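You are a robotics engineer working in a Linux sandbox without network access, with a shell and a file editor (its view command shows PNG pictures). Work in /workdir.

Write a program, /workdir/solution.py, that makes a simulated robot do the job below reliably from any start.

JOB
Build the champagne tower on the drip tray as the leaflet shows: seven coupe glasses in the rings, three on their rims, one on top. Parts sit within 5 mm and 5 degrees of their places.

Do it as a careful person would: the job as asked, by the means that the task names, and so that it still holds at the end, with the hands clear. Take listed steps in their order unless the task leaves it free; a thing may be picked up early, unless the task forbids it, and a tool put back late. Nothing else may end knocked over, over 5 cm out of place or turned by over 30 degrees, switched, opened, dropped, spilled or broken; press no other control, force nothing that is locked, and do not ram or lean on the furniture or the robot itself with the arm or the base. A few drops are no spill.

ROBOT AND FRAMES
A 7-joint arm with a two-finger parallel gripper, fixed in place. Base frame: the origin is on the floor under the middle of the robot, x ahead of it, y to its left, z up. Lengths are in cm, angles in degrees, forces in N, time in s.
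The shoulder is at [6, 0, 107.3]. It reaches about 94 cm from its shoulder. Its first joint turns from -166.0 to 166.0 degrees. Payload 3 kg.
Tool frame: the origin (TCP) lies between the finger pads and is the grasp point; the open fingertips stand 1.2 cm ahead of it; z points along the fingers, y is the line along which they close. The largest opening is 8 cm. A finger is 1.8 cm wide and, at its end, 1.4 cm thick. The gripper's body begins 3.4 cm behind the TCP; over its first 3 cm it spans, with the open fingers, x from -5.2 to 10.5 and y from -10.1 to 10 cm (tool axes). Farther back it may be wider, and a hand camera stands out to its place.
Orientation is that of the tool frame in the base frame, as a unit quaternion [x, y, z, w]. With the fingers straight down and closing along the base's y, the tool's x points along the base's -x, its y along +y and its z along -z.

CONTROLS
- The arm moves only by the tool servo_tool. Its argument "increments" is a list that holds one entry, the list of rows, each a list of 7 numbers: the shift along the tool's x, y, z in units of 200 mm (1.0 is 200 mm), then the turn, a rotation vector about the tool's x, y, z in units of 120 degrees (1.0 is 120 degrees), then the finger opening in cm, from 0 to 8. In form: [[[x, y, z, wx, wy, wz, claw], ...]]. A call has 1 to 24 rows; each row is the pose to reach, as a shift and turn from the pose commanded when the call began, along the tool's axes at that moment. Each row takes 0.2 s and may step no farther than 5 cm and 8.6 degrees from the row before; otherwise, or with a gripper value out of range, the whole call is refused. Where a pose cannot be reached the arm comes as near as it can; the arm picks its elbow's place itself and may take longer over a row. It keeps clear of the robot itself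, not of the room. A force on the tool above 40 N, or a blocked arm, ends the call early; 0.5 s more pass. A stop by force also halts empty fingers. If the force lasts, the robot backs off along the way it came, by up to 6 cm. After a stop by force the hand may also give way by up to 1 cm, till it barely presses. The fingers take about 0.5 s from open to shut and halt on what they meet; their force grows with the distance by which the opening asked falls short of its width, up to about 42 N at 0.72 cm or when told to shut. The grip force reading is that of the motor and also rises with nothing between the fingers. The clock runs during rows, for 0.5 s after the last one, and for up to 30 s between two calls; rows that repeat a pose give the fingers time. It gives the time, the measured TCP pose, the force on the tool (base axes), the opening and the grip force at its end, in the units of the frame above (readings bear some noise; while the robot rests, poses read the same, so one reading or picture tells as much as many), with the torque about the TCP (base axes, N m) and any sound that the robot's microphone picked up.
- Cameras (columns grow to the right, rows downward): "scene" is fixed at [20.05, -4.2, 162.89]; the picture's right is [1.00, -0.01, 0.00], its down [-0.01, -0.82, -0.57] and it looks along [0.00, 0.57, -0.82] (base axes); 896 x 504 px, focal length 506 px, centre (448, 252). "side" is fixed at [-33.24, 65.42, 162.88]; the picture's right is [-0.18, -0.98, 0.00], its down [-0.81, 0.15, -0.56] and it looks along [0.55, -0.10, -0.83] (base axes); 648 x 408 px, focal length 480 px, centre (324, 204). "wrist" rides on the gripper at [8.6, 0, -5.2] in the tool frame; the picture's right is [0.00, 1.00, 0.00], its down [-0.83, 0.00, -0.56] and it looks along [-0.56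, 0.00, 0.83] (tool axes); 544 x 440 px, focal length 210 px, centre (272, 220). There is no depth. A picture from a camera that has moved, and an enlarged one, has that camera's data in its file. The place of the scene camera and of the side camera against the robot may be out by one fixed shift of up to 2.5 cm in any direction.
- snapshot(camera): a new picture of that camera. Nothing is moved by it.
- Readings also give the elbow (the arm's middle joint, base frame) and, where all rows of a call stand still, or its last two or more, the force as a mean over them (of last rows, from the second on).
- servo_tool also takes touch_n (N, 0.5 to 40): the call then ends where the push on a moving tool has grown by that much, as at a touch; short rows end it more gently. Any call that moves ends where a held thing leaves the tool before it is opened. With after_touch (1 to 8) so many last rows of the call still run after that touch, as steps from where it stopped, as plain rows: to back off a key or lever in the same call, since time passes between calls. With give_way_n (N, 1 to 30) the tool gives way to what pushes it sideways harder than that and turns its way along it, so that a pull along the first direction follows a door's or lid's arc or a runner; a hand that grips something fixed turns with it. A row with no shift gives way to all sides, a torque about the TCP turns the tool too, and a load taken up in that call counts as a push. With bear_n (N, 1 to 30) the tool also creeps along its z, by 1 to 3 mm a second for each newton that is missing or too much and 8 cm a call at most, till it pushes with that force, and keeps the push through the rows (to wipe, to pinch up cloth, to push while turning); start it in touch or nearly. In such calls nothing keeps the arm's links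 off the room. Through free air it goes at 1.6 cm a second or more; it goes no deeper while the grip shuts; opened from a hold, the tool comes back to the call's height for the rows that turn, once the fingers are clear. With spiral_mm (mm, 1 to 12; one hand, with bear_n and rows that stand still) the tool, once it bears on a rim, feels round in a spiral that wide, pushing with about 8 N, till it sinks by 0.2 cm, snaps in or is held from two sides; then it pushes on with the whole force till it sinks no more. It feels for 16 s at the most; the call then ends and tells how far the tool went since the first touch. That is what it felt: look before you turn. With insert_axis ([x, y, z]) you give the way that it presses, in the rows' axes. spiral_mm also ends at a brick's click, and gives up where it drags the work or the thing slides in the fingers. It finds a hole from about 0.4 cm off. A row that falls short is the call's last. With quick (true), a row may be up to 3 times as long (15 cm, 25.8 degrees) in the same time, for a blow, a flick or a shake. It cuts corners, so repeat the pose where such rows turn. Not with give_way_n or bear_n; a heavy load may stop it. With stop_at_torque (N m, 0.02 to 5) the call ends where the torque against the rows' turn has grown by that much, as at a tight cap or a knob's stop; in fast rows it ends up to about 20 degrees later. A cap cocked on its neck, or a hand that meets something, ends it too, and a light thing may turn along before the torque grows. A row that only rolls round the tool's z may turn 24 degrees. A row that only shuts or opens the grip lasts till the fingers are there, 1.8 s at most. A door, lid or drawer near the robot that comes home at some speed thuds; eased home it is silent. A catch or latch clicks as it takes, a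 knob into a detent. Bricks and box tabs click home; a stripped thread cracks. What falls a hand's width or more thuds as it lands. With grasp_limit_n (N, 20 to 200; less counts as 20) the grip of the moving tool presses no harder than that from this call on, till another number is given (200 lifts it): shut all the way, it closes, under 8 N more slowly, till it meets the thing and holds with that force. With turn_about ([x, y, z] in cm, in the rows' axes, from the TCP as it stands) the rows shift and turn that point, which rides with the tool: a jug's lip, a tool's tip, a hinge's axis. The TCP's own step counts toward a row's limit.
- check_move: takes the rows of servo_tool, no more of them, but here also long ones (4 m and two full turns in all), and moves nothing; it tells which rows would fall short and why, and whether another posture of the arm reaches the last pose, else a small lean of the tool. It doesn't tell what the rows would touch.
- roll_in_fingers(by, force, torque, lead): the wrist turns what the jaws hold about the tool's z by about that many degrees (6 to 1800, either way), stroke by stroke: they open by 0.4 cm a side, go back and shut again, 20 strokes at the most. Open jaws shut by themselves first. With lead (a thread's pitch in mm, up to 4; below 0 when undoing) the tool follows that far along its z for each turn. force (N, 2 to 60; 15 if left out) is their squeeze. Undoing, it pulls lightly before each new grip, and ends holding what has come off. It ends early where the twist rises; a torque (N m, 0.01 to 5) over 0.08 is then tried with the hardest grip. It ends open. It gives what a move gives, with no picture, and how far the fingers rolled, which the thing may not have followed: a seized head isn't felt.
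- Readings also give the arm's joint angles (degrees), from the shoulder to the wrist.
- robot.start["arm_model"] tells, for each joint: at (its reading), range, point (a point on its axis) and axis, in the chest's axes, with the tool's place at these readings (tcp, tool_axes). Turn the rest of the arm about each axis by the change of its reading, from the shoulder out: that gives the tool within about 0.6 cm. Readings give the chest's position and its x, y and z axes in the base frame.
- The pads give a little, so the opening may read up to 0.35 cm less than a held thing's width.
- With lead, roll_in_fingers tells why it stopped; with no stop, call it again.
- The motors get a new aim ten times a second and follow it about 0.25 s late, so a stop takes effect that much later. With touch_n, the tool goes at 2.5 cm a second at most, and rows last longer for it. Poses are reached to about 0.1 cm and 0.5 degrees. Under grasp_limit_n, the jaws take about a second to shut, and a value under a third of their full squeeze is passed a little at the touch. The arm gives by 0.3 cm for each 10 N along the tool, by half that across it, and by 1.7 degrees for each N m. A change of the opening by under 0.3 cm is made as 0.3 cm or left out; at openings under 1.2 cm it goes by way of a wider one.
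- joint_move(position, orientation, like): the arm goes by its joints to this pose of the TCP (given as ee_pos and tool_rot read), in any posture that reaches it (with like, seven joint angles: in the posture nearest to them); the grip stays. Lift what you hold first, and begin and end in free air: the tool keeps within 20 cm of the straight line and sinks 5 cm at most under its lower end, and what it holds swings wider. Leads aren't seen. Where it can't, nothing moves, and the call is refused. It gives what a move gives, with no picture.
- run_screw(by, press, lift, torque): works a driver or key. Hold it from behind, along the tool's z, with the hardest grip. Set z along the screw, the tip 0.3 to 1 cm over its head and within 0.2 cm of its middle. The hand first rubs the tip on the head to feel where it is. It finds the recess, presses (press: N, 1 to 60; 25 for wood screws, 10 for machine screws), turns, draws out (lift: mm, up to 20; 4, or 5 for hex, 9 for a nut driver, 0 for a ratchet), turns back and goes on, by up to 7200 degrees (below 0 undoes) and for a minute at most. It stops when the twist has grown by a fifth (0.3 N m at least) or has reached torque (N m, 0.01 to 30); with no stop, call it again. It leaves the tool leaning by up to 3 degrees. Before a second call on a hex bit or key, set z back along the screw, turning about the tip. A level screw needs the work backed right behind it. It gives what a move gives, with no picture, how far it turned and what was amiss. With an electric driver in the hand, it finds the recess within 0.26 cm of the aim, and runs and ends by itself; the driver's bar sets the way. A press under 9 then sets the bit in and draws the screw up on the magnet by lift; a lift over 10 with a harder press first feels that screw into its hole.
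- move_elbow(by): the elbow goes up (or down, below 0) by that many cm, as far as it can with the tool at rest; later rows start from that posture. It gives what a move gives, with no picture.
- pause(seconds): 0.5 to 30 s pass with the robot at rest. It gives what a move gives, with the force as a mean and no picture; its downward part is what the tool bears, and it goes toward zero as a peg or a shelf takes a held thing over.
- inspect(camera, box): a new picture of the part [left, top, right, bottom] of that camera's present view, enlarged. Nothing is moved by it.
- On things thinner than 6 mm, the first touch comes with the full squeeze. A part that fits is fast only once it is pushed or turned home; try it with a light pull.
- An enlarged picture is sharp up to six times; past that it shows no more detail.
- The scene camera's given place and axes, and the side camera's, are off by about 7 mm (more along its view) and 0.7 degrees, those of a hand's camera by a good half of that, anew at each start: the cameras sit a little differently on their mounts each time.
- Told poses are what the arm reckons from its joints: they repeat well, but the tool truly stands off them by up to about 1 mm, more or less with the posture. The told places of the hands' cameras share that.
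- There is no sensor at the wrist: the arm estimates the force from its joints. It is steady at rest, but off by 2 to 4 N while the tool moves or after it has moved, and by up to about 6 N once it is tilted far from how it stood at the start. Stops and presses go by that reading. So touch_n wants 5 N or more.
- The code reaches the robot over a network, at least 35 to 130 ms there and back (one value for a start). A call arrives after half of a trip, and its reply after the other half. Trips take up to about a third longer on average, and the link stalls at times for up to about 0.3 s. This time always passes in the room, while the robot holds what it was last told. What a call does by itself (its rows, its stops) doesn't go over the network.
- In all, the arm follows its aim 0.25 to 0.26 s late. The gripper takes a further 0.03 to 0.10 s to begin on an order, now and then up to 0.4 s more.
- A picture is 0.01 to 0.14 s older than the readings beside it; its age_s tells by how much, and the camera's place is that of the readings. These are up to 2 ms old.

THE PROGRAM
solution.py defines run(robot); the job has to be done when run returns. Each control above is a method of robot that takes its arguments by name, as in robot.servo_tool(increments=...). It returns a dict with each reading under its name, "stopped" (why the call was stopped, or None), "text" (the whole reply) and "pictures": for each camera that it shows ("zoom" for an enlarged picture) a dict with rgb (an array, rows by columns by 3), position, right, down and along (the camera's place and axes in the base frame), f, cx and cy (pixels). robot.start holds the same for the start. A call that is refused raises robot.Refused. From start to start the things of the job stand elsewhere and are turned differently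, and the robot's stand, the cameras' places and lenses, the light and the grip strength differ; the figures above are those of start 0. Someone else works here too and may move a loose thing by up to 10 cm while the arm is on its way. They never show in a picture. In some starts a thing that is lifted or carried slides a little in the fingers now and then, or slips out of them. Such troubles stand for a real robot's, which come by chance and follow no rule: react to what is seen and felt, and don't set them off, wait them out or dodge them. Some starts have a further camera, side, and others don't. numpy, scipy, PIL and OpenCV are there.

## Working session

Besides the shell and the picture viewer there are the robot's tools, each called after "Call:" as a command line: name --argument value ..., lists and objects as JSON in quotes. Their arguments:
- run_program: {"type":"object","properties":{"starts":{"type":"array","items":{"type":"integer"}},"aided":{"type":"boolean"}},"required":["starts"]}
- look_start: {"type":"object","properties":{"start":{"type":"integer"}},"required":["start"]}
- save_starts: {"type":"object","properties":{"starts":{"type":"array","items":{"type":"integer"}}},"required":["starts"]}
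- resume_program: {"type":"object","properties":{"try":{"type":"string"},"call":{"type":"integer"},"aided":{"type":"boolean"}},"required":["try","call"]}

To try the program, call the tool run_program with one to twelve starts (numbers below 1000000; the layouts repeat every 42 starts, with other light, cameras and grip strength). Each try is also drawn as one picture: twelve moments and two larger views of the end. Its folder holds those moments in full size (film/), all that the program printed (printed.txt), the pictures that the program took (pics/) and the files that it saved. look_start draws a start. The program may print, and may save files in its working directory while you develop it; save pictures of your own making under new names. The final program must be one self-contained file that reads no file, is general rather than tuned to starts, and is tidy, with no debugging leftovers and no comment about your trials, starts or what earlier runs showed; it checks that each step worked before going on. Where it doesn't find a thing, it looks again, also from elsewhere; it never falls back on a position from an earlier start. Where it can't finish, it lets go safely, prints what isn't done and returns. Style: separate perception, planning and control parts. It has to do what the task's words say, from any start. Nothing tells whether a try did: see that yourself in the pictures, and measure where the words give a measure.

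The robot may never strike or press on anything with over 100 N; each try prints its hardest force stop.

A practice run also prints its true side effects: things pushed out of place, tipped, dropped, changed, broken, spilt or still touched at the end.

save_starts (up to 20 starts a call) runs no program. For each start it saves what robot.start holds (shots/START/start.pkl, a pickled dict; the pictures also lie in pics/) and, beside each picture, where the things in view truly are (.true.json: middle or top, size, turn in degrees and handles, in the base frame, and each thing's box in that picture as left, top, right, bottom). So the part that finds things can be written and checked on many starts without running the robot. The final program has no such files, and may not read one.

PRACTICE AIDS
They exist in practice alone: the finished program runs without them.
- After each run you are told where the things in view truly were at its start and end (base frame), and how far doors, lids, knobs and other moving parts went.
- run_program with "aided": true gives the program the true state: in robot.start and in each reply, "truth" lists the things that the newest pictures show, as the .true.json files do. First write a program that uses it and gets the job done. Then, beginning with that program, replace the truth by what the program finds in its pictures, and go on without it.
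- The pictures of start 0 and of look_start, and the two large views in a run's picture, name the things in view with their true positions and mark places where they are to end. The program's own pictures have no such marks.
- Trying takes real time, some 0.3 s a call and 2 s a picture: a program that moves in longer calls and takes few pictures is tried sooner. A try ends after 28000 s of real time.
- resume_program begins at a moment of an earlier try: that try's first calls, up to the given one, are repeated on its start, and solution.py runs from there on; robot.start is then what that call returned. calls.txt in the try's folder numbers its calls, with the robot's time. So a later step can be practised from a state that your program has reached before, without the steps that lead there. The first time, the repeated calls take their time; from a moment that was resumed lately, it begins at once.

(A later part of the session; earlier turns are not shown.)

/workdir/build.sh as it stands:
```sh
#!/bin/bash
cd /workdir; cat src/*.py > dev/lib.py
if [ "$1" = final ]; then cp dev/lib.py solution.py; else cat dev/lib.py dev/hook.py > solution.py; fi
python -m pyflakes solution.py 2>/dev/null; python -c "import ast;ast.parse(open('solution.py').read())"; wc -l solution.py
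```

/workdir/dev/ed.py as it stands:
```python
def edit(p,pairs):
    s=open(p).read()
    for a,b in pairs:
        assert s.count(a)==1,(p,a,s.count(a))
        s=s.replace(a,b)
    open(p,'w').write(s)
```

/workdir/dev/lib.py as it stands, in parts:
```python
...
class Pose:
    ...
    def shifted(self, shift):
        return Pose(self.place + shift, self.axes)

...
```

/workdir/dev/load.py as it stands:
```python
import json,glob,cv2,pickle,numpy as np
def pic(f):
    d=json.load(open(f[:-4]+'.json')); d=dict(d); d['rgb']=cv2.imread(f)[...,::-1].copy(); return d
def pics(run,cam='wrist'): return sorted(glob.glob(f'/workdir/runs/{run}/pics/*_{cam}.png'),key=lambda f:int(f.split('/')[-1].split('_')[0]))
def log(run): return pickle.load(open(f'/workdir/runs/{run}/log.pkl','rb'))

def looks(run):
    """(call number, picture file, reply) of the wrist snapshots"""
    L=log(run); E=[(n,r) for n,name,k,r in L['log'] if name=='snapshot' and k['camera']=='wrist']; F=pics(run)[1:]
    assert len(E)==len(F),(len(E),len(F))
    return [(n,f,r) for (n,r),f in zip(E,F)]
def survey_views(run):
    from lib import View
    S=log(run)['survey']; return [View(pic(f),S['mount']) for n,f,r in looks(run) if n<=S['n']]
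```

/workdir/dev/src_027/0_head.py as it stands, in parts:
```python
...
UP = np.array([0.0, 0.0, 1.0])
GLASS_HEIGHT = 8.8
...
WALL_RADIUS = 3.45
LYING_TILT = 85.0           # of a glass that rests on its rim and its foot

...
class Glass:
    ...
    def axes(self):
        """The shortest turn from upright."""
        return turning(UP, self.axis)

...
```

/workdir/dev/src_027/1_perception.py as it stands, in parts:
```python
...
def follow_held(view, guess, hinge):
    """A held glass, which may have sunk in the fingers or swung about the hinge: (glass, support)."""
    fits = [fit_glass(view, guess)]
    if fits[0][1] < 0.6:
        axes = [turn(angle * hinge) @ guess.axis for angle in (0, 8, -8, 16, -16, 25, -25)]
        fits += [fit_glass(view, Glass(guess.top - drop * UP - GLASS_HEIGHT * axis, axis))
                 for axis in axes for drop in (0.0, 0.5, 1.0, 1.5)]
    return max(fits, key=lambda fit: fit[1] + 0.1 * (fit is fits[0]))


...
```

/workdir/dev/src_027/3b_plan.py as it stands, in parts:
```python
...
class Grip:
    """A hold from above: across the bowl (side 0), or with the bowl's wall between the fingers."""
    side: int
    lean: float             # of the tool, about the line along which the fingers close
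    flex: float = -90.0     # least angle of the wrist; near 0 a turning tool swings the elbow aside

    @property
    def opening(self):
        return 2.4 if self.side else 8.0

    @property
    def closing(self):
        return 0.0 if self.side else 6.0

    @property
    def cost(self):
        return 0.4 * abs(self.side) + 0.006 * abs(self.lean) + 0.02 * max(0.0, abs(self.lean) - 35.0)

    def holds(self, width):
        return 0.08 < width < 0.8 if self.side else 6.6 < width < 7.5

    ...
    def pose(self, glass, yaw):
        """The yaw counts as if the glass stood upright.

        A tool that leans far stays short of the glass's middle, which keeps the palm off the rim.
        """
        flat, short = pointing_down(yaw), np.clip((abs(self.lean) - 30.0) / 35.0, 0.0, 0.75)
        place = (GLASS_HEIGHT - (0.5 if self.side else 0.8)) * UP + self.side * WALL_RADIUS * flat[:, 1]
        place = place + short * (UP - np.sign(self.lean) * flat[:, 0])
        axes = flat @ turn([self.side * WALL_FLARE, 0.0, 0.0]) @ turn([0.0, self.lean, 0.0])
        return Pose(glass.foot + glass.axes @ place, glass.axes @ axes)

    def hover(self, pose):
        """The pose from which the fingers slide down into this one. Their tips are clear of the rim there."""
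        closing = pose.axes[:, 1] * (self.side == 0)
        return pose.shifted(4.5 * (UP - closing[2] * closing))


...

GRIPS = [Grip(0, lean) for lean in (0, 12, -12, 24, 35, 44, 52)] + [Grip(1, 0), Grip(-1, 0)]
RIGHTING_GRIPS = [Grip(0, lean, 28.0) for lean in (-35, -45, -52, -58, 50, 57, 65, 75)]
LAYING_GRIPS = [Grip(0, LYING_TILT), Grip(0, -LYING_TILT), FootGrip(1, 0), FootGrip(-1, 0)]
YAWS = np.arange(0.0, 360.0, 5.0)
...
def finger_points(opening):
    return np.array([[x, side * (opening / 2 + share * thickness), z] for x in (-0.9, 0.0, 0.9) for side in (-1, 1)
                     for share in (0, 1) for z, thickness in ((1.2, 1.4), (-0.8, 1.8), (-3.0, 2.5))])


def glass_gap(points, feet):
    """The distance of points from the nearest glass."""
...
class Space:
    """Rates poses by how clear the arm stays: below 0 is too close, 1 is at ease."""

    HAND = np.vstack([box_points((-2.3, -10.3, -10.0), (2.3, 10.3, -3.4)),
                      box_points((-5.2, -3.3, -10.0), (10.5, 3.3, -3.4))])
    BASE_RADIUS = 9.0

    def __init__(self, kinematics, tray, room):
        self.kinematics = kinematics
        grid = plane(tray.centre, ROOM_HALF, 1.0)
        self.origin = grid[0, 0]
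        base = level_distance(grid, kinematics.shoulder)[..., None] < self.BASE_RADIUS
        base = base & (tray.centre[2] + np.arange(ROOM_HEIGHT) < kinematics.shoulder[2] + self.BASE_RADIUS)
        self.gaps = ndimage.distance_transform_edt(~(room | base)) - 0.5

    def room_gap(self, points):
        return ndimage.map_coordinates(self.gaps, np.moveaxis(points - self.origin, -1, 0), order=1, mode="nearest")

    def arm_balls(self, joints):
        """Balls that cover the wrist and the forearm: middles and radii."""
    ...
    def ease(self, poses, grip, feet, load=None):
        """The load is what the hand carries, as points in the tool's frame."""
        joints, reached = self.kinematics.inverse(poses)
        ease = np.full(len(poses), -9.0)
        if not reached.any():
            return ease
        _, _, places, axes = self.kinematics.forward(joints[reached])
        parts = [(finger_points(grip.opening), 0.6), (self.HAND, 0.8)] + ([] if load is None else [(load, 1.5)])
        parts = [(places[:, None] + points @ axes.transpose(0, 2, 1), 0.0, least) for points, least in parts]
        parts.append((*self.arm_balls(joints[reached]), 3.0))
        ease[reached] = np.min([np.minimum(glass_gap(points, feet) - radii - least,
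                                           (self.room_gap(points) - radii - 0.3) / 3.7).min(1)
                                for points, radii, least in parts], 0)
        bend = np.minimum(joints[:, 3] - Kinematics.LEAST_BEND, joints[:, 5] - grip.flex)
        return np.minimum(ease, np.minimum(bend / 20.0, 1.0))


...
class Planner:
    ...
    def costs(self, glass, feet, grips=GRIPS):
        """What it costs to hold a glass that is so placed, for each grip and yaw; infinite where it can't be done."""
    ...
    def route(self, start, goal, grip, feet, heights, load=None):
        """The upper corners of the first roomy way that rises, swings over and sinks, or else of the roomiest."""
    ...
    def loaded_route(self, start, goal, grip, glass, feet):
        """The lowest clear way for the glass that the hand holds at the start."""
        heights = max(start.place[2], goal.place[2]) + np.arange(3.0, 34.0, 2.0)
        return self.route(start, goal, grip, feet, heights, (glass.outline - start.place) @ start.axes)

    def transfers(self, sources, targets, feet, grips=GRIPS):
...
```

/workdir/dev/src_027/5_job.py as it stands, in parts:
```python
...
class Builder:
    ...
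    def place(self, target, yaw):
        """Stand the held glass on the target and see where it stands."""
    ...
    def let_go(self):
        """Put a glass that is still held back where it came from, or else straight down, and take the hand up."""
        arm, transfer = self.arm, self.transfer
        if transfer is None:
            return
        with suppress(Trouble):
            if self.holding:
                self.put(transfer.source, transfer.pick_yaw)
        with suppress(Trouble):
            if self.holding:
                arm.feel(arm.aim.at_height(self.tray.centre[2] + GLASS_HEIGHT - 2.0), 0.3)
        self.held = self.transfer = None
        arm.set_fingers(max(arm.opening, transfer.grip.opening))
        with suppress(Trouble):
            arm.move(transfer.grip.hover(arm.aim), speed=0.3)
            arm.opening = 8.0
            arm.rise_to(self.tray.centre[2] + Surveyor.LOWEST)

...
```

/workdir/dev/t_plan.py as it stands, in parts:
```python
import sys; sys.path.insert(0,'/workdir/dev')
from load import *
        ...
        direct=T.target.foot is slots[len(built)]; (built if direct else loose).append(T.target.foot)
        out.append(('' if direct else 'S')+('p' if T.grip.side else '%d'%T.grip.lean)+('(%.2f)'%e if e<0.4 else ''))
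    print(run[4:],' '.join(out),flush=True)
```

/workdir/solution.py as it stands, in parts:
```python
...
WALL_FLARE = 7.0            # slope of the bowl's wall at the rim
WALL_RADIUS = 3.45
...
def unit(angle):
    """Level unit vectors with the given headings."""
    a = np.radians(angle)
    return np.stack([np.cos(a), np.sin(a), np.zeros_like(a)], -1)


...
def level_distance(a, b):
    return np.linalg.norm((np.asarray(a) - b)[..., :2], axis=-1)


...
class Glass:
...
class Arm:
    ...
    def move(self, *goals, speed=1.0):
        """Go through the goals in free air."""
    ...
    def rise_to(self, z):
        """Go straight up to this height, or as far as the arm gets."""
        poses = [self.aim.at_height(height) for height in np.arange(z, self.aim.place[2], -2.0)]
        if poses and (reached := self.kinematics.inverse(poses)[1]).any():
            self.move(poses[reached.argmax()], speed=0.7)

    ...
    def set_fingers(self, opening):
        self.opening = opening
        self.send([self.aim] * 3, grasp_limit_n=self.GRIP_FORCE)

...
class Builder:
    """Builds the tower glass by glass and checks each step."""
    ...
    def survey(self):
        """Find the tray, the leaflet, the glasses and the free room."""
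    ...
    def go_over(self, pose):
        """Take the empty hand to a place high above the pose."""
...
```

View /tmp/prof.png

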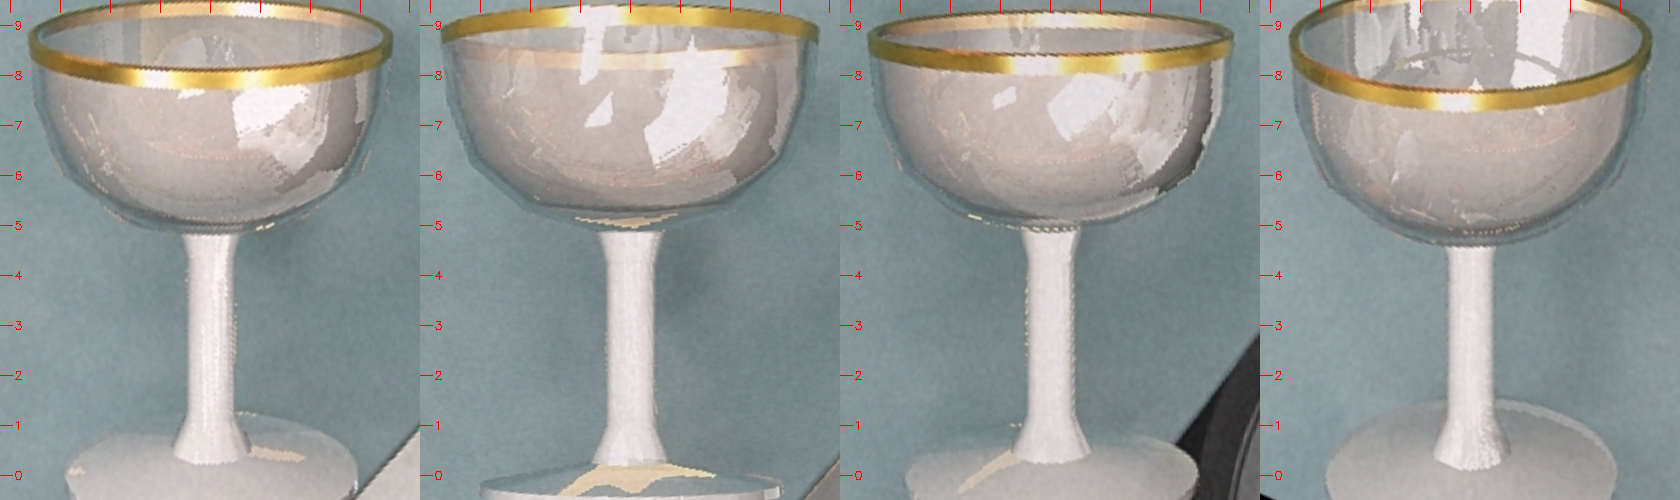

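```bash
cd /workdir; cat > /tmp/e.py <<'E'
import sys; sys.path.insert(0,'/workdir/dev')
from ed import edit
edit('src/3b_plan.py',[
('''    """A hold from above: across the bowl (side 0), or with the bowl's wall between the fingers."""
    side: int
    lean: float             # of the tool, about the line along which the fingers close
''','''    """A hold from above: across the bowl (side 0), or with the bowl's wall between the fingers.

    The bowl widens to its rim, so the deeper it lies in the fingers, the safer it is.
    """
    side: int
    lean: float             # of the tool, about the line along which the fingers close
    depth: float = 0.8      # of the grasp point under the rim
'''),
('''        return 0.4 * abs(self.side) + 0.006 * abs(self.lean) + 0.02 * max(0.0, abs(self.lean) - 35.0)
''','''        leaning = 0.006 * abs(self.lean) + 0.02 * max(0.0, abs(self.lean) - 35.0)
        return 0.3 * abs(self.side) + 0.5 * (DEEPEST - self.depth) + leaning
'''),
("else 6.6 < width < 7.5","else 6.4 < width < 7.5"),
("(GLASS_HEIGHT - (0.5 if self.side else 0.8)) * UP","(GLASS_HEIGHT - self.depth) * UP"),
("pose.shifted(4.5 * (UP - closing[2] * closing))","pose.shifted((self.depth + 3.7) * (UP - closing[2] * closing))"),
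('''GRIPS = [Grip(0, lean) for lean in (0, 12, -12, 24, 35, 44, 52)] + [Grip(1, 0), Grip(-1, 0)]
RIGHTING_GRIPS = [Grip(0, lean, 28.0) for''','''GRIPS = [Grip(0, 0, DEEPEST), Grip(0, 0, 1.8), Grip(0, 6, 2.1), Grip(0, 12, 1.8), Grip(0, -12, 1.8), Grip(0, 18, 1.5), Grip(0, 24, 1.15),
         *(Grip(0, lean) for lean in (0, 12, -12, 24, 35, 44, 52)), Grip(1, 0, 0.5), Grip(-1, 0, 0.5)]
RIGHTING_GRIPS = [Grip(0, lean, flex=28.0) for'''),
('''        parts = [(finger_points(grip.opening), 0.6), (self.HAND, 0.8)] + ([] if load is None else [(load, 1.5)])
        parts = [(places[:, None] + points @ axes.transpose(0, 2, 1), 0.0, least) for points, least in parts]
        parts.append((*self.arm_balls(joints[reached]), 3.0))
        ease[reached] = np.min([np.minimum(glass_gap(points, feet) - radii - least,
                                           (self.room_gap(points) - radii - 0.3) / 3.7).min(1)
                                for points, radii, least in parts], 0)
''','''        parts = [(finger_points(grip.opening), 0.6, 0.0), (self.HAND, 0.8, self.RIM_ALLOWANCE)]
        parts += [] if load is None else [(load, 1.5, 0.0)]
        parts = [(places[:, None] + points @ axes.transpose(0, 2, 1), 0.0, *margins) for points, *margins in parts]
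        parts.append((*self.arm_balls(joints[reached]), 3.0, 0.0))
        ease[reached] = np.min([np.minimum(glass_gap(points + allowance * UP, feet) - radii - least,
                                           (self.room_gap(points) - radii - 0.3) / 3.7).min(1)
                                for points, radii, least, allowance in parts], 0)
'''),
('''    BASE_RADIUS = 9.0
''','''    BASE_RADIUS = 9.0
    RIM_ALLOWANCE = 0.5     # the hand may come this much nearer over rims than beside them: heights are known best
'''),
('''        """The lowest clear way for the glass that the hand holds at the start."""
        heights = max(start.place[2], goal.place[2]) + np.arange(3.0, 34.0, 2.0)
        return self.route(start, goal, grip, feet, heights, (glass.outline - start.place) @ start.axes)
''','''        """The lowest way for the glass that the hand holds at the start, clear even if it sinks in the fingers."""
        heights = max(start.place[2], goal.place[2]) + np.arange(3.0, 34.0, 2.0)
        load = np.vstack([glass.outline, glass.outline - (grip.depth - 0.6) * UP])
        return self.route(start, goal, grip, feet, heights, (load - start.place) @ start.axes)
'''),
])
edit('src/0_head.py',[("LYING_TILT = 85.0 ","DEEPEST = 2.4               # hold under the rim that keeps the palm clear of it\nLYING_TILT = 85.0 ")])
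edit('src/1_perception.py',[("for drop in (0.0, 0.5, 1.0, 1.5)]","for drop in np.arange(0.0, DEEPEST, 0.5)]")])
edit('src/5_job.py',[("self.tray.centre[2] + GLASS_HEIGHT - 2.0), 0.3)","self.tray.centre[2] + GLASS_HEIGHT - DEEPEST - 1.0), 0.3)")])
edit('dev/t_plan.py',[("'%d'%T.grip.lean)","'%d/%.1f'%(T.grip.lean,T.grip.depth) if T.grip.depth<2.3 else 'D')")])
E
python /tmp/e.py; ./build.sh; python - <<'E'
import glob,os,pickle
best={}
for d in sorted(glob.glob('/workdir/runs/0[1-2]*')):
    r=os.path.basename(d)
    if r<'014' or not os.path.exists(d+'/log.pkl') or r[:3] in('025',): continue
    try:
        S=pickle.load(open(d+'/log.pkl','rb'))['survey']
    except Exception as e: continue
    if S and S.get('heights') is not None and len(S['loose'])==11 and S['heights'].size>=141*141*70//8: best[int(r.split('start')[1])%42]=r
print(len(best),sorted(set(range(42))-set(best))); open('/workdir/dev/layouts.txt','w').write('\n'.join(best[k] for k in sorted(best)))
E
time (cat dev/layouts.txt | OMP_NUM_THREADS=1 xargs -P2 -n4 python dev/t_plan.py)
```

```text
1790 solution.py
36 [0, 4, 20, 21, 40, 41]
start43 24/1.1(0.39) D D D D D p D D D 6/2.1
start6 D(0.32) p 24/1.1 D D D p D 6/2.1 D D
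start44 6/2.1 12/0.8 D D D D p D D D D
start49 18/1.5 12/1.8(0.21) D D D D p D D D D
start50 24/1.1(0.14) D D D D D p D D D D
start3 D D 35/0.8 D D D p D 6/2.1 D D
start9 6/2.1 D(0.19) 12/1.8 24/1.1 D D p D D D D
start47 D D D D D D p D D D D
start52 6/2.1 D D D D D p D D D D
start56 D(0.36) -12/1.8 D(0.17) D D D p D D D D
start53 D(0.35) 24/1.1 D D D D p D D D D
start15 D -12/1.8(0.30) 35/0.8 D D D p D D D D
start54 6/2.1 12/1.8 D D D D p D D D D
start58 6/2.1 p(0.36) D D D D p D D D D
start55 D -12/1.8 D D D D p D D D D
start59 -12/1.8 D D D D D p D D D 6/2.1
start60 D(0.35) 24/1.1 D D D D p D D D D
start24 6/2.1 18/1.5 D D D D p D D D D
start61 12/1.8 D(0.19) D D D D p D D D D
start67 D(0.33) 12/1.8 D D D D p D D D D
start64 D(0.38) 24/1.1 D D D D p D D D D
start68 D(0.24) D(0.22) D D D D p D D D D
start65 18/1.5 6/2.1(0.12) 35/0.8 D D D p D D D D
start27 44/0.8(0.28) D D D D D p D D D D
start70 18/1.5 12/1.8(0.15) p(0.35) D D D p D D D 6/2.1
start32 D(0.28) D 24/1.1 35/0.8 D D p D D D D
start71 D(0.38) D(0.26) 24/1.1(0.30) D D D p D D D D
start75 35/0.8(0.35) D D D D D p D D D D
start72 6/2.1 -12/1.8(0.37) D D D D p D D D D
start76 D -12/0.8 18/1.5 D D D p D D D -12/1.8
start73 D 6/2.1 D D D D p D D D 6/2.1
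start77 D -12/1.8(0.27) 18/1.5(0.19) D D D p D D D D
start78 D(0.38) -12/1.8 D D D D p D D D 6/2.1
start37 D(0.39) 24/1.1(0.32) 24/1.1 D D D p D D D D
start80 D(0.32) D(0.31) 24/1.1(0.16) D D D p D D D D
Still running in the background as job /tmp/bash_jobs.1000/92ac814cce57 (pid 10088).
```

```bash
cd /workdir; sleep 20; tail -5 /tmp/bash_jobs.1000/92ac814cce57/stdout /tmp/bash_jobs.1000/92ac814cce57/stderr; cat > /tmp/e.py <<'E'
import sys; sys.path.insert(0,'/workdir/dev')
from ed import edit
edit('src/3b_plan.py',[
('''GRIPS = [Grip(0, 0, DEEPEST), Grip(0, 0, 1.8), Grip(0, 6, 2.1), Grip(0, 12, 1.8), Grip(0, -12, 1.8), Grip(0, 18, 1.5), Grip(0, 24, 1.15),
         *(Grip(0, lean) for lean in (0, 12, -12, 24, 35, 44, 52)), Grip(1, 0, 0.5), Grip(-1, 0, 0.5)]
''','''GRIPS = [*(Grip(0, lean, DEEPEST - 0.052 * abs(lean)) for lean in (0, 6, 12, -12, 18, 24)),
         *(Grip(0, lean) for lean in (0, 12, -12, 35, 44, 52)), Grip(1, 0, 0.5), Grip(-1, 0, 0.5)]
''')])
E
python /tmp/e.py
cat > dev/exp_wall.py <<'E'

# ======== experiment: how secure are different pinches of the wall ========
def run(robot):
    global WALL_FLARE, WALL_RADIUS
    np.set_printoptions(precision=2,suppress=True,linewidth=200)
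    b=Builder(robot); b.survey(); arm=b.arm; P=b.planner; out=open('grip.txt','w'); n=0
    def glasses(): return [t for t in arm.reading['truth'] if t['name']=='coupe glass']
    def near(p): return min(glasses(),key=lambda t:np.linalg.norm(np.array(t['centre'])-p))
    order=sorted(b.loose,key=lambda f:P.costs(Glass(f),b.feet,GRIPS[:1]).min()+0.1*abs((f-b.tray.centre)@unit(P.leaflet.yaw)-2))
    for foot in order[:9]:
        c=P.costs(Glass(foot),b.feet,[Grip(1,0,1.5)])[0]
        if np.isinf(c.min()): continue
        yaw=YAWS[c.argmin()]; f0=foot
        try: b.go_over(GRIPS[0].pose(Glass(foot),yaw).shifted(6*UP))
        except Trouble: continue
        while n<N:
            t=near(foot+4.4*UP)
            if t['tilt']>6 or level_distance(t['centre'],f0)>4: break
            foot=np.array([*t['centre'][:2],foot[2]]); name,depth,WALL_FLARE,WALL_RADIUS=VAR[n%len(VAR)]; n+=1
            pose=Grip(1,0,depth).pose(Glass(foot),yaw); arm.opening=2.4
            try:
                arm.move(pose.shifted(4*UP),pose,speed=0.5); arm.set_fingers(0.); w=arm.width; F=arm.reading['grasp_force']; f=arm.reading['wrist_force']
                arm.move(pose.shifted(13*UP),speed=0.5); t=near(foot+17*UP); d=np.array(t['centre'])-foot-17.4*UP
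                print(n,name,'SLID' if d[2]<-0.4 else 'ok',w,F,'along y %.2f'%(d@pose.axes[:,1]),d,t['tilt'],f,file=out,flush=True)
                arm.move(pose.shifted(-min(d[2],0)*UP),speed=0.4)
            except Slip:
                z=arm.pose.place[2]-pose.place[2]; arm.set_fingers(2.4); t=near(foot+4.4*UP)
                print(n,name,'OUT at %.1f'%z,np.array(t['centre'])-foot-4.4*UP,t['tilt'],file=out,flush=True); continue
            except Trouble as e: print(n,name,'trouble',e,file=out,flush=True); arm.set_fingers(2.4); break
            arm.set_fingers(2.4)
        arm.rise_to(foot[2]+30)
        if n>=N: break
E
./build.sh final && (echo "N=120; VAR=[('d05',0.5,7,3.45),('d10',1.0,11,3.38),('d14',1.4,14,3.3),('d18',1.8,17,3.17)]"; cat dev/exp_wall.py) >> solution.py
```

```text
1709 solution.py
tail: option used in invalid context -- 5
```

Call:
run_program --starts '[62,64]' --aided true

```text
start 62: the program ran to its end; ended at 1000 s after 511 calls; force stops 2, the hardest at 40 N; side effects: none; picture: runs/029_start62/film.png
truly, at the start (base frame, cm): drip tray middle [57.5, 16.5, 74.9], turned -90.0 degrees; coupe glass middle [57.6, 36.6, 78.4], turned -94.0 degrees; coupe glass middle [58.2, -3.4, 78.4], turned -90.0 degrees; coupe glass middle [38.0, 41.9, 78.4], turned -133.0 degrees; coupe glass middle [37.0, 6.0, 78.4], turned -130.0 degrees; coupe glass middle [67.0, 33.9, 78.4], turned -90.0 degrees; coupe glass middle [67.3, -4.2, 78.4], turned -93.0 degrees; coupe glass middle [48.6, 44.4, 78.4], turned -94.0 degrees; coupe glass middle [43.7, -11.0, 78.4], turned -31.0 degrees; coupe glass middle [76.7, 39.2, 78.4], turned -88.0 degrees; coupe glass middle [67.5, -15.0, 78.4], turned 80.0 degrees; coupe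 glass middle [38.2, 22.8, 78.4], turned 164.0 degrees; round balloon middle [55.0, -20.9, 85.2], turned -88.0 degrees; heart balloon middle [45.0, -31.4, 84.5], turned -102.0 degrees; star balloon middle [67.2, -27.0, 88.6], turned -95.0 degrees; tower leaflet middle [85.1, 5.3, 87.3], turned -89.0 degrees
truly, at the end (base frame, cm): drip tray middle [57.5, 16.5, 74.9], turned -90.0 degrees; coupe glass middle [54.2, 37.2, 78.4], turned -110.0 degrees; coupe glass middle [54.7, 0.2, 78.4], turned -97.0 degrees; coupe glass middle [34.0, 41.0, 78.4], turned -126.0 degrees; coupe glass middle [37.0, 6.0, 78.4], turned -130.0 degrees; coupe glass middle [65.4, 32.1, 78.4], turned -85.0 degrees; coupe glass middle [63.5, 0.1, 78.4], turned -95.0 degrees; coupe glass middle [46.3, 48.5, 78.4], turned -110.0 degrees; coupe glass middle [44.0, -11.2, 78.4], turned -30.0 degrees; coupe glass middle [76.7, 39.2, 78.4], turned -88.0 degrees; coupe glass middle [67.5, -15.0, 78.4], turned 80.0 degrees; coupe glass middle [34.2, 23.8, 78.4], turned 155.0 degrees; truffle pack middle [53.0, 53.1, 74.9], turned -5.0 degrees; pink favor box left front ear middle [43.0, 69.9, 74.1], turned to -0.0 degrees (shut 90.0, open 0.0); pink favor box inner wall middle [54.5, 63.3, 74.1], turned to -0.0 degrees (shut 90.0, open 0.0)
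truly, parts that move: pink favor box inner wall turns from 90 (shut) to 0 (open) degrees: -0 at the start, -0 to -0 on the way, -0 at the end; pink favor box right front ear turns from 90 (shut) to 0 (open) degrees: -0 at the start, -0 to -0 on the way, -0 at the end; pink favor box wall top turns from 90 (shut) to 0 (open) degrees: -0 at the start, -0 to -0 on the way, -0 at the end; pink favor box front wall turns from 90 (shut) to 0 (open) degrees: -0 at the start, -0 to -0 on the way, -0 at the end; pink favor box left front ear turns from 90 (shut) to 0 (open) degrees: -0 at the start, -0 to -0 on the way, -0 at the end

start 64: the program ran to its end; ended at 690 s after 332 calls; force stops 0; side effects: coupe broken; picture: runs/029_start64/film.png
truly, at the start (base frame, cm): drip tray middle [36.1, 52.3, 74.9], turned -45.0 degrees; coupe glass middle [20.9, 68.0, 78.4], turned -59.0 degrees; coupe glass middle [25.6, 35.2, 78.4], turned 69.0 degrees; coupe glass middle [16.3, 56.5, 78.4], turned -45.0 degrees; coupe glass middle [43.6, 21.0, 78.4], turned -35.0 degrees; coupe glass middle [29.5, 73.5, 78.4], turned 136.0 degrees; coupe glass middle [56.3, 45.2, 78.4], turned -65.0 degrees; coupe glass middle [8.9, 63.4, 78.4], turned -111.0 degrees; coupe glass middle [49.4, 35.2, 78.4], turned 75.0 degrees; coupe glass middle [22.9, 84.2, 78.4], turned -154.0 degrees; coupe glass middle [67.7, 40.2, 78.4], turned 32.0 degrees; coupe glass middle [16.7, 46.1, 78.4], turned -49.0 degrees; heart balloon middle [61.1, 9.6, 84.5], turned -57.0 degrees; round balloon middle [60.7, 24.1, 85.2], turned -43.0 degrees; star balloon middle [73.7, 28.4, 88.6], turned -50.0 degrees; stand hub middle [67.5, 0.4, 76.9], turned -35.0 degrees
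truly, at the end (base frame, cm): drip tray middle [34.0, 58.4, 74.9], turned -45.0 degrees; coupe glass middle [15.1, 69.8, 78.4], turned -60.0 degrees; coupe glass middle [25.6, 35.2, 78.4], turned 69.0 degrees; coupe glass middle [12.3, 54.9, 78.4], turned -55.0 degrees; coupe glass middle [41.5, 21.7, 78.4], turned -35.0 degrees; coupe glass middle [27.5, 78.4, 77.3], turned -161.0 degrees; coupe glass middle [53.6, 46.7, 78.4], turned -70.0 degrees; coupe glass middle [4.6, 60.5, 78.4], turned -114.0 degrees; coupe glass middle [47.1, 34.9, 78.4], turned 74.0 degrees; coupe glass middle [22.4, 85.0, 78.4], turned -164.0 degrees; coupe glass middle [67.7, 40.2, 78.4], turned 32.0 degrees; coupe glass middle [-1430.8, 146.0, -6004.1], turned -46.0 degrees; truffle pack middle [7.1, 75.0, 74.9], turned 41.0 degrees
truly, parts that move: pink favor box inner wall turns from 90 (shut) to 0 (open) degrees: -0 at the start, -0 to -0 on the way, -0 at the end; pink favor box wall top turns from 90 (shut) to 0 (open) degrees: -0 at the start, -0 to -0 on the way, -0 at the end; pink favor box right front ear turns from 90 (shut) to 0 (open) degrees: -0 at the start, -0 to -0 on the way, -0 at the end; pink favor box front wall turns from 90 (shut) to 0 (open) degrees: -0 at the start, -0 to -0 on the way, -0 at the end; pink favor box left front ear turns from 90 (shut) to 0 (open) degrees: -0 at the start, -0 to -0 on the way, -0 at the end
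```

```bash
cd /workdir; for s in 62 64; do echo == $s; wc -l runs/029_start$s/grip.txt; awk '{print $2, $3}' runs/029_start$s/grip.txt | sort | uniq -c; head -12 runs/029_start$s/grip.txt; grep -v ' ok' runs/029_start$s/grip.txt; done
```

```text
== 62
84 runs/029_start62/grip.txt
      1 d05 OUT
      1 d05 SLID
     19 d05 ok
     21 d10 ok
      1 d10 trouble
     21 d14 ok
     19 d18 SLID
      1 d18 trouble
1 d05 ok 0.45 20.5 along y 0.09 [-0.1   0.    0.05] 1 [-0.4, 0.6, -0.3]
2 d10 ok 0.51 19.8 along y -0.11 [0.1  0.   0.05] 3 [-1.0, 0.9, -0.7]
3 d14 ok 0.69 19.9 along y 0.16 [-0.1   0.   -0.25] 2 [-1.9, 1.3, 0.8]
4 d18 SLID 0.87 19.9 along y 0.45 [-0.3   0.   -0.55] 8 [-0.7, 1.0, 2.4]
5 d05 ok 0.45 20.1 along y 0.08 [-0.1   0.    0.15] 0 [-0.9, 1.9, 1.7]
6 d10 ok 0.48 19.7 along y -0.11 [0.1  0.   0.05] 3 [0.8, 0.7, 1.5]
7 d14 ok 0.69 20.0 along y 0.25 [-0.2  -0.1  -0.25] 4 [0.0, 0.5, 1.2]
8 d18 SLID 0.87 20.2 along y 0.45 [-0.3   0.   -0.55] 7 [-0.9, -0.1, 1.7]
9 d05 ok 0.45 20.0 along y -0.01 [ 0.   -0.1   0.05] 0 [-0.4, 0.9, 0.7]
10 d10 ok 0.51 20.0 along y -0.01 [0.   0.   0.05] 1 [-1.3, 1.1, 1.3]
11 d14 ok 0.66 19.7 along y 0.25 [-0.2   0.   -0.25] 2 [-1.5, 0.7, 1.6]
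12 d18 SLID 0.84 19.1 along y 0.54 [-0.4   0.   -0.55] 8 [0.2, 1.3, 2.0]
4 d18 SLID 0.87 19.9 along y 0.45 [-0.3   0.   -0.55] 8 [-0.7, 1.0, 2.4]
8 d18 SLID 0.87 20.2 along y 0.45 [-0.3   0.   -0.55] 7 [-0.9, -0.1, 1.7]
12 d18 SLID 0.84 19.1 along y 0.54 [-0.4   0.   -0.55] 8 [0.2, 1.3, 2.0]
16 d18 trouble the arm stopped on its way (stopped in row 9: the force on the tool passed its limit at 40 N (the readings are from after the stop); the commanded pose is now the measured one)
20 d18 SLID 0.78 19.6 along y 0.53 [-0.2   0.3  -0.65] 8 [-0.9, 1.2, 1.9]
21 d05 OUT at 11.9 [-3.    3.   -0.05] 0
24 d18 SLID 0.72 20.3 along y 0.67 [-0.3   0.4  -0.65] 10 [-1.2, -0.3, 2.4]
28 d18 SLID 0.75 19.3 along y 0.76 [-0.4   0.4  -0.75] 11 [0.3, -0.7, 1.5]
32 d18 SLID 0.75 20.4 along y 0.70 [-0.3   0.4  -0.75] 10 [-1.2, 0.0, 3.1]
36 d18 SLID 0.75 19.4 along y 0.74 [-0.3  -0.5  -0.65] 11 [-0.2, 1.6, 3.0]
40 d18 SLID 0.84 19.9 along y 0.59 [-0.2   0.4  -0.55] 8 [-1.6, 0.8, 2.7]
44 d18 SLID 0.84 20.1 along y 0.46 [-0.1   0.3  -0.55] 7 [-0.3, -1.1, 1.9]
48 d18 SLID 0.87 19.5 along y 0.55 [-0.1   0.4  -0.55] 8 [-1.9, -0.1, 2.8]
52 d18 SLID 0.81 20.2 along y 0.46 [-0.1   0.3  -0.55] 8 [-0.5, -1.4, 3.8]
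56 d18 SLID 0.78 19.8 along y 0.75 [-0.3   0.5  -0.65] 11 [-1.5, 1.3, 2.6]
58 d10 trouble the arm stopped on its way (stopped in row 10: the force on the tool passed its limit at 40 N (the readings are from after the stop); the commanded pose is now the measured one)
60 d18 SLID 0.87 19.5 along y 0.77 [-0.6   0.1  -0.65] 11 [-0.8, 1.3, 2.1]
64 d18 SLID 0.81 19.9 along y 0.77 [-0.6   0.1  -0.65] 11 [-1.0, 2.1, 2.3]
68 d18 SLID 0.78 19.8 along y 0.77 [-0.6   0.1  -0.65] 11 [-2.1, -1.2, 5.1]
72 d18 SLID 0.84 19.7 along y 0.46 [-0.3  -0.1  -0.55] 8 [0.2, 0.9, 2.0]
76 d18 SLID 0.84 19.6 along y 0.60 [-0.4  -0.2  -0.65] 9 [-1.0, 0.5, 2.4]
80 d18 SLID 0.84 20.0 along y 0.68 [-0.5  -0.1  -0.65] 11 [-0.6, 0.7, 2.4]
81 d05 SLID 0.24 19.7 along y 0.08 [ 0.   -0.1  -0.55] 1 [0.0, 1.0, 0.6]
== 64
49 runs/029_start64/grip.txt
     12 d05 ok
     12 d10 ok
      4 d14 SLID
      8 d14 ok
      1 d14 trouble
     12 d18 SLID
1 d05 ok 0.27 19.8 along y 0.09 [-0.1   0.    0.07] 1 [0.6, 0.1, 1.2]
2 d10 ok 0.38 19.3 along y 0.08 [-0.1   0.    0.07] 0 [1.6, -0.9, 0.6]
3 d14 SLID 0.59 18.6 along y 0.41 [-0.3   0.1  -0.43] 6 [1.5, -1.9, 3.1]
4 d18 SLID 0.76 21.8 along y 0.70 [-0.5   0.2  -0.63] 11 [0.7, -1.3, 2.8]
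5 d05 ok 0.27 19.1 along y 0.06 [-0.1   0.    0.27] 1 [1.3, 0.5, 1.3]
6 d10 ok 0.41 19.3 along y 0.08 [-0.1   0.    0.07] 1 [0.2, 0.8, 2.9]
7 d14 SLID 0.62 25.0 along y 0.50 [-0.4   0.1  -0.43] 8 [1.6, 0.1, 2.3]
8 d18 SLID 0.86 22.0 along y 0.91 [-0.7   0.2  -0.73] 14 [2.1, 0.5, 4.7]
9 d05 ok 0.35 19.5 along y 0.08 [-0.1   0.    0.17] 1 [0.9, 1.2, 0.6]
10 d10 ok 0.46 19.9 along y 0.11 [-0.1   0.1  -0.03] 1 [0.4, -0.3, 2.0]
11 d14 ok 0.65 24.8 along y -0.05 [ 0.1  -0.4  -0.33] 4 [1.9, 0.6, 2.9]
12 d18 SLID 0.84 20.9 along y 0.88 [-0.7   0.   -0.73] 14 [0.3, -1.9, 5.9]
3 d14 SLID 0.59 18.6 along y 0.41 [-0.3   0.1  -0.43] 6 [1.5, -1.9, 3.1]
4 d18 SLID 0.76 21.8 along y 0.70 [-0.5   0.2  -0.63] 11 [0.7, -1.3, 2.8]
7 d14 SLID 0.62 25.0 along y 0.50 [-0.4   0.1  -0.43] 8 [1.6, 0.1, 2.3]
8 d18 SLID 0.86 22.0 along y 0.91 [-0.7   0.2  -0.73] 14 [2.1, 0.5, 4.7]
12 d18 SLID 0.84 20.9 along y 0.88 [-0.7   0.   -0.73] 14 [0.3, -1.9, 5.9]
16 d18 SLID 0.89 19.7 along y 1.03 [-0.8   0.3  -0.73] 16 [2.8, -1.1, 4.0]
19 d14 SLID 0.59 19.0 along y 0.50 [ 0.1  -0.4  -0.43] 6 [0.9, 1.0, 3.1]
19 d14 trouble the arm stopped on its way (out of reach)
20 d18 SLID 0.89 20.3 along y 0.67 [-0.5  -0.1  -0.63] 10 [0.9, -1.0, 3.8]
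23 d14 SLID 0.65 25.8 along y 0.54 [-0.4  -0.2  -0.43] 8 [0.6, 0.1, 3.0]
24 d18 SLID 0.89 20.5 along y 0.94 [-0.7  -0.3  -0.73] 16 [2.3, -0.4, 4.0]
28 d18 SLID 0.95 20.5 along y 0.72 [-0.4  -0.4  -0.63] 10 [1.6, 0.1, 3.6]
32 d18 SLID 0.95 20.0 along y 0.72 [-0.4  -0.4  -0.63] 11 [1.8, 1.4, 2.0]
36 d18 SLID 0.89 21.1 along y 0.66 [-0.4  -0.3  -0.63] 9 [1.3, 1.5, 2.3]
40 d18 SLID 0.95 20.3 along y 0.95 [-0.8   0.1  -0.63] 14 [1.5, -0.9, 4.1]
44 d18 SLID 0.86 23.1 along y 0.85 [-0.6  -0.3  -0.73] 13 [2.1, -1.0, 3.8]
48 d18 SLID 0.92 21.2 along y 1.12 [-0.8  -0.5  -0.73] 17 [2.8, 0.6, 3.2]
```

View /workdir/runs/029_start64/film.png

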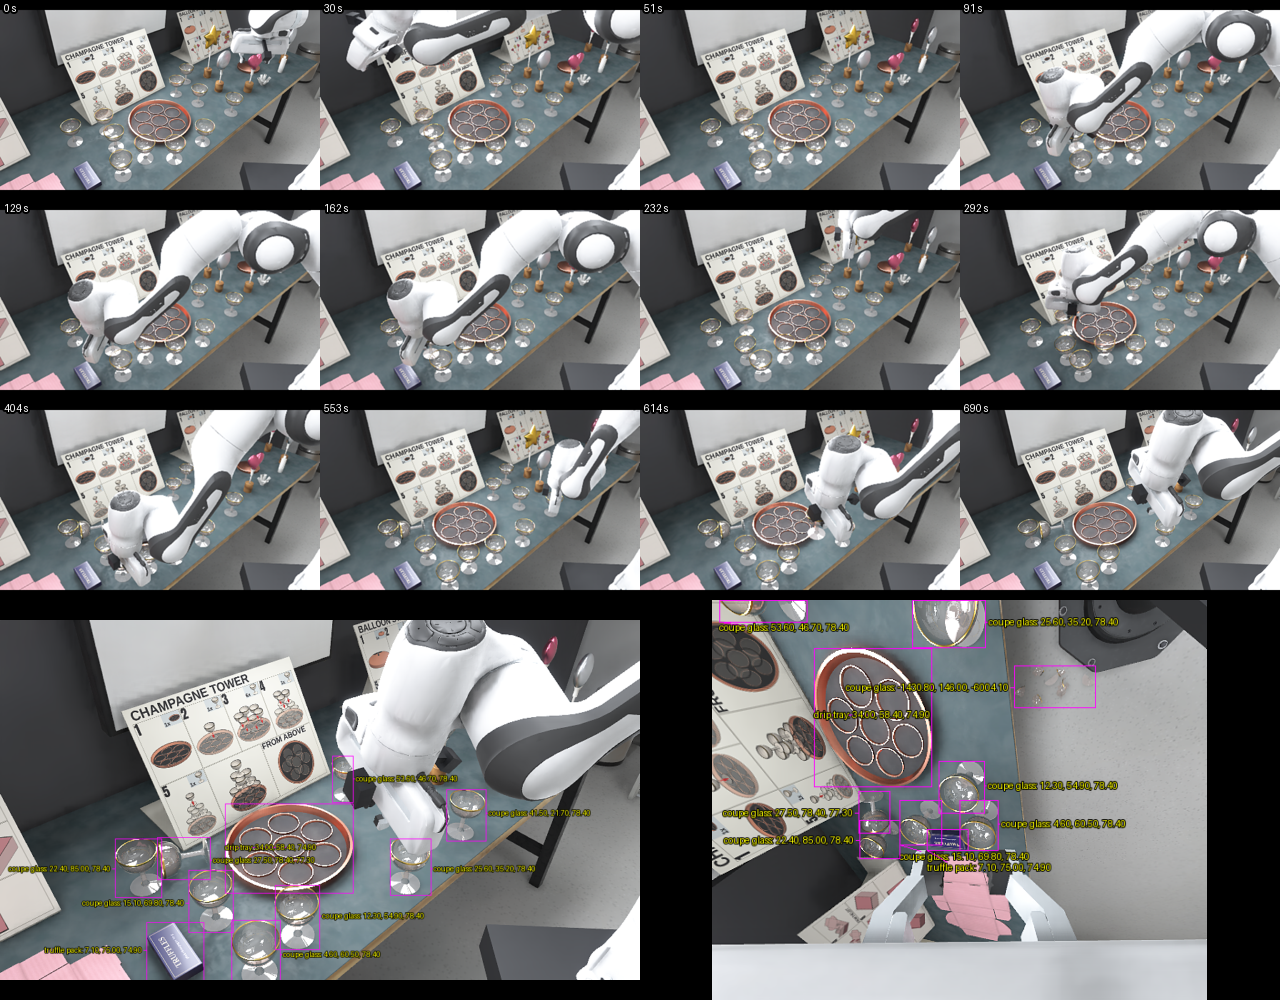

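```bash
cd /workdir; grep -l "tray is not\|tray is gone" runs/*/dev.txt runs/*/printed.txt; tail -3 runs/029_start64/grip.txt; cat dev/exp_tip.py
```

```text
runs/012_start6/dev.txt
runs/014_start24/dev.txt
runs/026_start71/dev.txt
runs/012_start6/printed.txt
runs/014_start24/printed.txt
runs/026_start71/printed.txt
46 d10 ok 0.43 19.3 along y 0.24 [-0.2  -0.1  -0.13] 2 [-0.1, -0.1, 1.8]
47 d14 ok 0.62 24.5 along y 0.60 [-0.5  -0.2  -0.33] 8 [1.1, 0.1, 3.5]
48 d18 SLID 0.92 21.2 along y 1.12 [-0.8  -0.5  -0.73] 17 [2.8, 0.6, 3.2]

# ======== experiment: lay glasses down on purpose, then let the program stand them up ========
def _tip(b,rng):
    P=b.planner; C=[]
    for f in b.loose:
        for yaw in np.arange(0,360,15.):
            d=-unit(yaw); land=f+8*d; others=without(b.feet,f); pivot=f+2.92*d
            room=min(P.space.room_gap(np.array([land+8*UP,land+4*d+8*UP])).min(), glass_gap(land+4*UP,others), glass_gap(land+3*d+4*UP,others), level_distance(land,b.tray.centre)-13)
            if room<3 or (land+4*d-b.tray.centre)@unit(P.leaflet.yaw)<-17: continue
            p=Grip(0,-12).pose(Glass(f),yaw); poses=[]
            for a in (0,12,24,36,44):
                R=turn(a*np.cross(UP,d)); poses.append(Pose(pivot+0.1*UP*(a>0)+R@(p.place-pivot),R@p.axes))
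            if P.space.ease(poses,GRIPS[0],others).min()>0.15: C.append((room,f,yaw,poses))
    if not C: return False
    room,f,yaw,poses=C[rng.integers(len(C))]; _p('TIP',room,f,yaw)
    b.go_over(poses[0].shifted(4.5*UP)); b.arm.move(poses[0].shifted(4.5*UP),speed=0.7); b.arm.move(poses[0],speed=0.3)
    b.arm.set_fingers(6.); b.spots=without(b.spots,f)+[f]
    try: b.arm.move(*poses[1:],speed=0.4)
    except Trouble as e: _p(e)
    b.arm.set_fingers(8.)
    b.arm.move(b.arm.aim.shifted(8*UP),speed=0.3)
    b.arm.rise_to(f[2]+38)
    if FULL: return b.take_stock(P.leaflet.yaw,[])
    b.loose=without(b.loose,f); d=-unit(yaw)
    V=b.surveyor.study(f+9*d,circle(f+9*d+3*UP,17.)); G=[t for t in _S['truth'] if t['name']=='coupe glass' and t['tilt']>40 and all(np.linalg.norm(np.array(t['centre'])-g.foot-4.4*g.axis)>2 for g in b.fallen)]
    fits=[fit_lying(V,lying(np.array([*G[0]['centre'][:2],f[2]]),h)) for h in yaw+180+np.arange(-40,41,6.)] if G else []
    if not fits: return b.take_stock(P.leaflet.yaw,[])
    g=max(fits,key=lambda x:x[1]+x[2])[0]; g=see_fallen(b.surveyor.study_glass(b.tray,g),b.tray,g)
    if g is None: return b.take_stock(P.leaflet.yaw,[])
    b.fallen.append(g)
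_step=Builder.step; _rng=np.random.default_rng(SEED); _tipped=set()
def _st2(s):
    index=len(s.built)
    if index in TIPS and index not in _tipped and not s.fallen:
        _tipped.add(index); _tip(s,_rng)
    return _step(s)
Builder.step=_st2
```

```bash
cd /workdir; cat > /tmp/t.py <<'E'
import sys,glob; sys.path.insert(0,'/workdir/dev')
from load import *
np.set_printoptions(precision=1,suppress=True,linewidth=220)
n=0
for d in sorted(glob.glob('/workdir/runs/0*')):
    run=d.split('/')[-1]
    try: L=log(run)['log']
    except: continue
    P=[(k,np.array(t['centre']),r['ee_pos']) for k,_,_,r in L for t in r.get('truth') or [] if t['name']=='drip tray' and 'ee_pos' in r]
    if not P: continue
    n+=1
    for (a,p,e),(b,q,f) in zip(P,P[1:]):
        if np.linalg.norm(p-q)>0.25: print(run,a,b,p,q,e,f)
print(n)
E
python /tmp/t.py; grep -B3 -A3 "tray is not" runs/026_start71/dev.txt runs/014_start24/dev.txt | cut -c1-200
```

```text
runs/026_start71/dev.txt-[365]   grip 7.02 22.5 [53.0, 62.9, -15.3, 57.7, -9.2, 87.2, -39.5]
runs/026_start71/dev.txt-[368]   held d [ 0.07 -0.07 -0.01] tilt 0.4 sup 0.77 err [-0.06  0.04  0.03] tilt 0 w 7.02
runs/026_start71/dev.txt-[371]   held d [-0.03  0.07  0.  ] tilt 0.5 sup 0.78 err [-0.05  0.06  0.05] tilt 0 w 7.02
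runs/026_start71/dev.txt:[371] TROUBLE in place the tray is not where it was
runs/026_start71/dev.txt-[373]   held d [-0.08 -0.01  0.03] tilt 0.0 sup 0.85 err [-0.03  0.06  0.03] tilt 0 w 7.02
runs/026_start71/dev.txt-[376]   held d [0.05 0.   0.05] tilt 0.3 sup 0.90 err [-0.01  0.03  0.09] tilt 0 w 7.02
runs/026_start71/dev.txt-[379]   touch True 0.07 [-0.1, -0.1, 0.8]
--
runs/014_start24/dev.txt-[499]   see [ 0.02 -0.02  0.  ] tilt 0.0 err [0.02 0.04 0.05] tilt 0
runs/014_start24/dev.txt-[502]   grip 7.19 23.4 [37.3, 31.5, 5.9, 114.5, -5.4, 34.3, -33.1]
runs/014_start24/dev.txt-[505]   held d [-0.03 -0.04 -0.02] tilt 0.2 sup 0.95 err [-0.06 -0.05 -0.03] tilt 0 w 7.19
runs/014_start24/dev.txt:[505] TROUBLE in place the tray is not where it was
runs/014_start24/dev.txt-[508]   held d [ 0.07  0.02 -0.08] tilt 0.4 sup 0.80 err [-0.02  0.01 -0.08] tilt 0 w 7.19
runs/014_start24/dev.txt-[511]   held d [-0.02 -0.07  0.12] tilt 0.0 sup 0.83 err [-0.07  0.    0.01] tilt 0 w 7.19
runs/014_start24/dev.txt-[514]   touch True 0.00 [1.4, 1.3, 2.9]Traceback (most recent call last):
  File "/tmp/t.py", line 9, in <module>
    P=[(k,np.array(t['centre']),r['ee_pos']) for k,_,_,r in L for t in r.get('truth') or [] if t['name']=='drip tray' and 'ee_pos' in r]
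                                                 ^^^^^^^
ValueError: not enough values to unpack (expected 4, got 2)
```

```bash
cd /workdir; sed -i 's/    try: L=log(run)\[.log.\]/    try: L=log(run)["log"]; assert len(L[0])==4/' /tmp/t.py; python /tmp/t.py; awk '$2>225 && $2<300' runs/029_start64/calls.txt | tr '\n' ';'; ls runs/029_start64/film
```

```text
61
131 227.1 s servo_tool;132 228.9 s servo_tool;133 231.5 s servo_tool;134 233.0 s servo_tool;135 234.8 s servo_tool;136 238.8 s servo_tool;137 241.2 s servo_tool;138 243.6 s servo_tool;139 246.2 s servo_tool;140 247.7 s servo_tool;141 250.1 s servo_tool;142 251.9 s servo_tool;143 254.4 s servo_tool;144 257.0 s servo_tool;145 258.4 s servo_tool;146 260.9 s servo_tool;147 262.7 s servo_tool;148 265.1 s servo_tool;149 267.8 s servo_tool;150 269.6 s servo_tool;151 272.1 s servo_tool;152 273.7 s servo_tool;153 276.1 s servo_tool;154 278.8 s servo_tool;155 280.6 s servo_tool;156 283.2 s servo_tool;157 284.3 s servo_tool;158 288.7 s servo_tool;159 292.4 s servo_tool;160 294.9 s servo_tool;161 297.3 s servo_tool;162 299.9 s servo_tool;00_0s.png
01_30s.png
02_51s.png
03_91s.png
04_129s.png
05_162s.png
06_232s.png
07_292s.png
08_404s.png
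09_553s.png
10_614s.png
11_690s.png
```

```bash
cd /workdir; ./build.sh
```

```text
1790 solution.py
```

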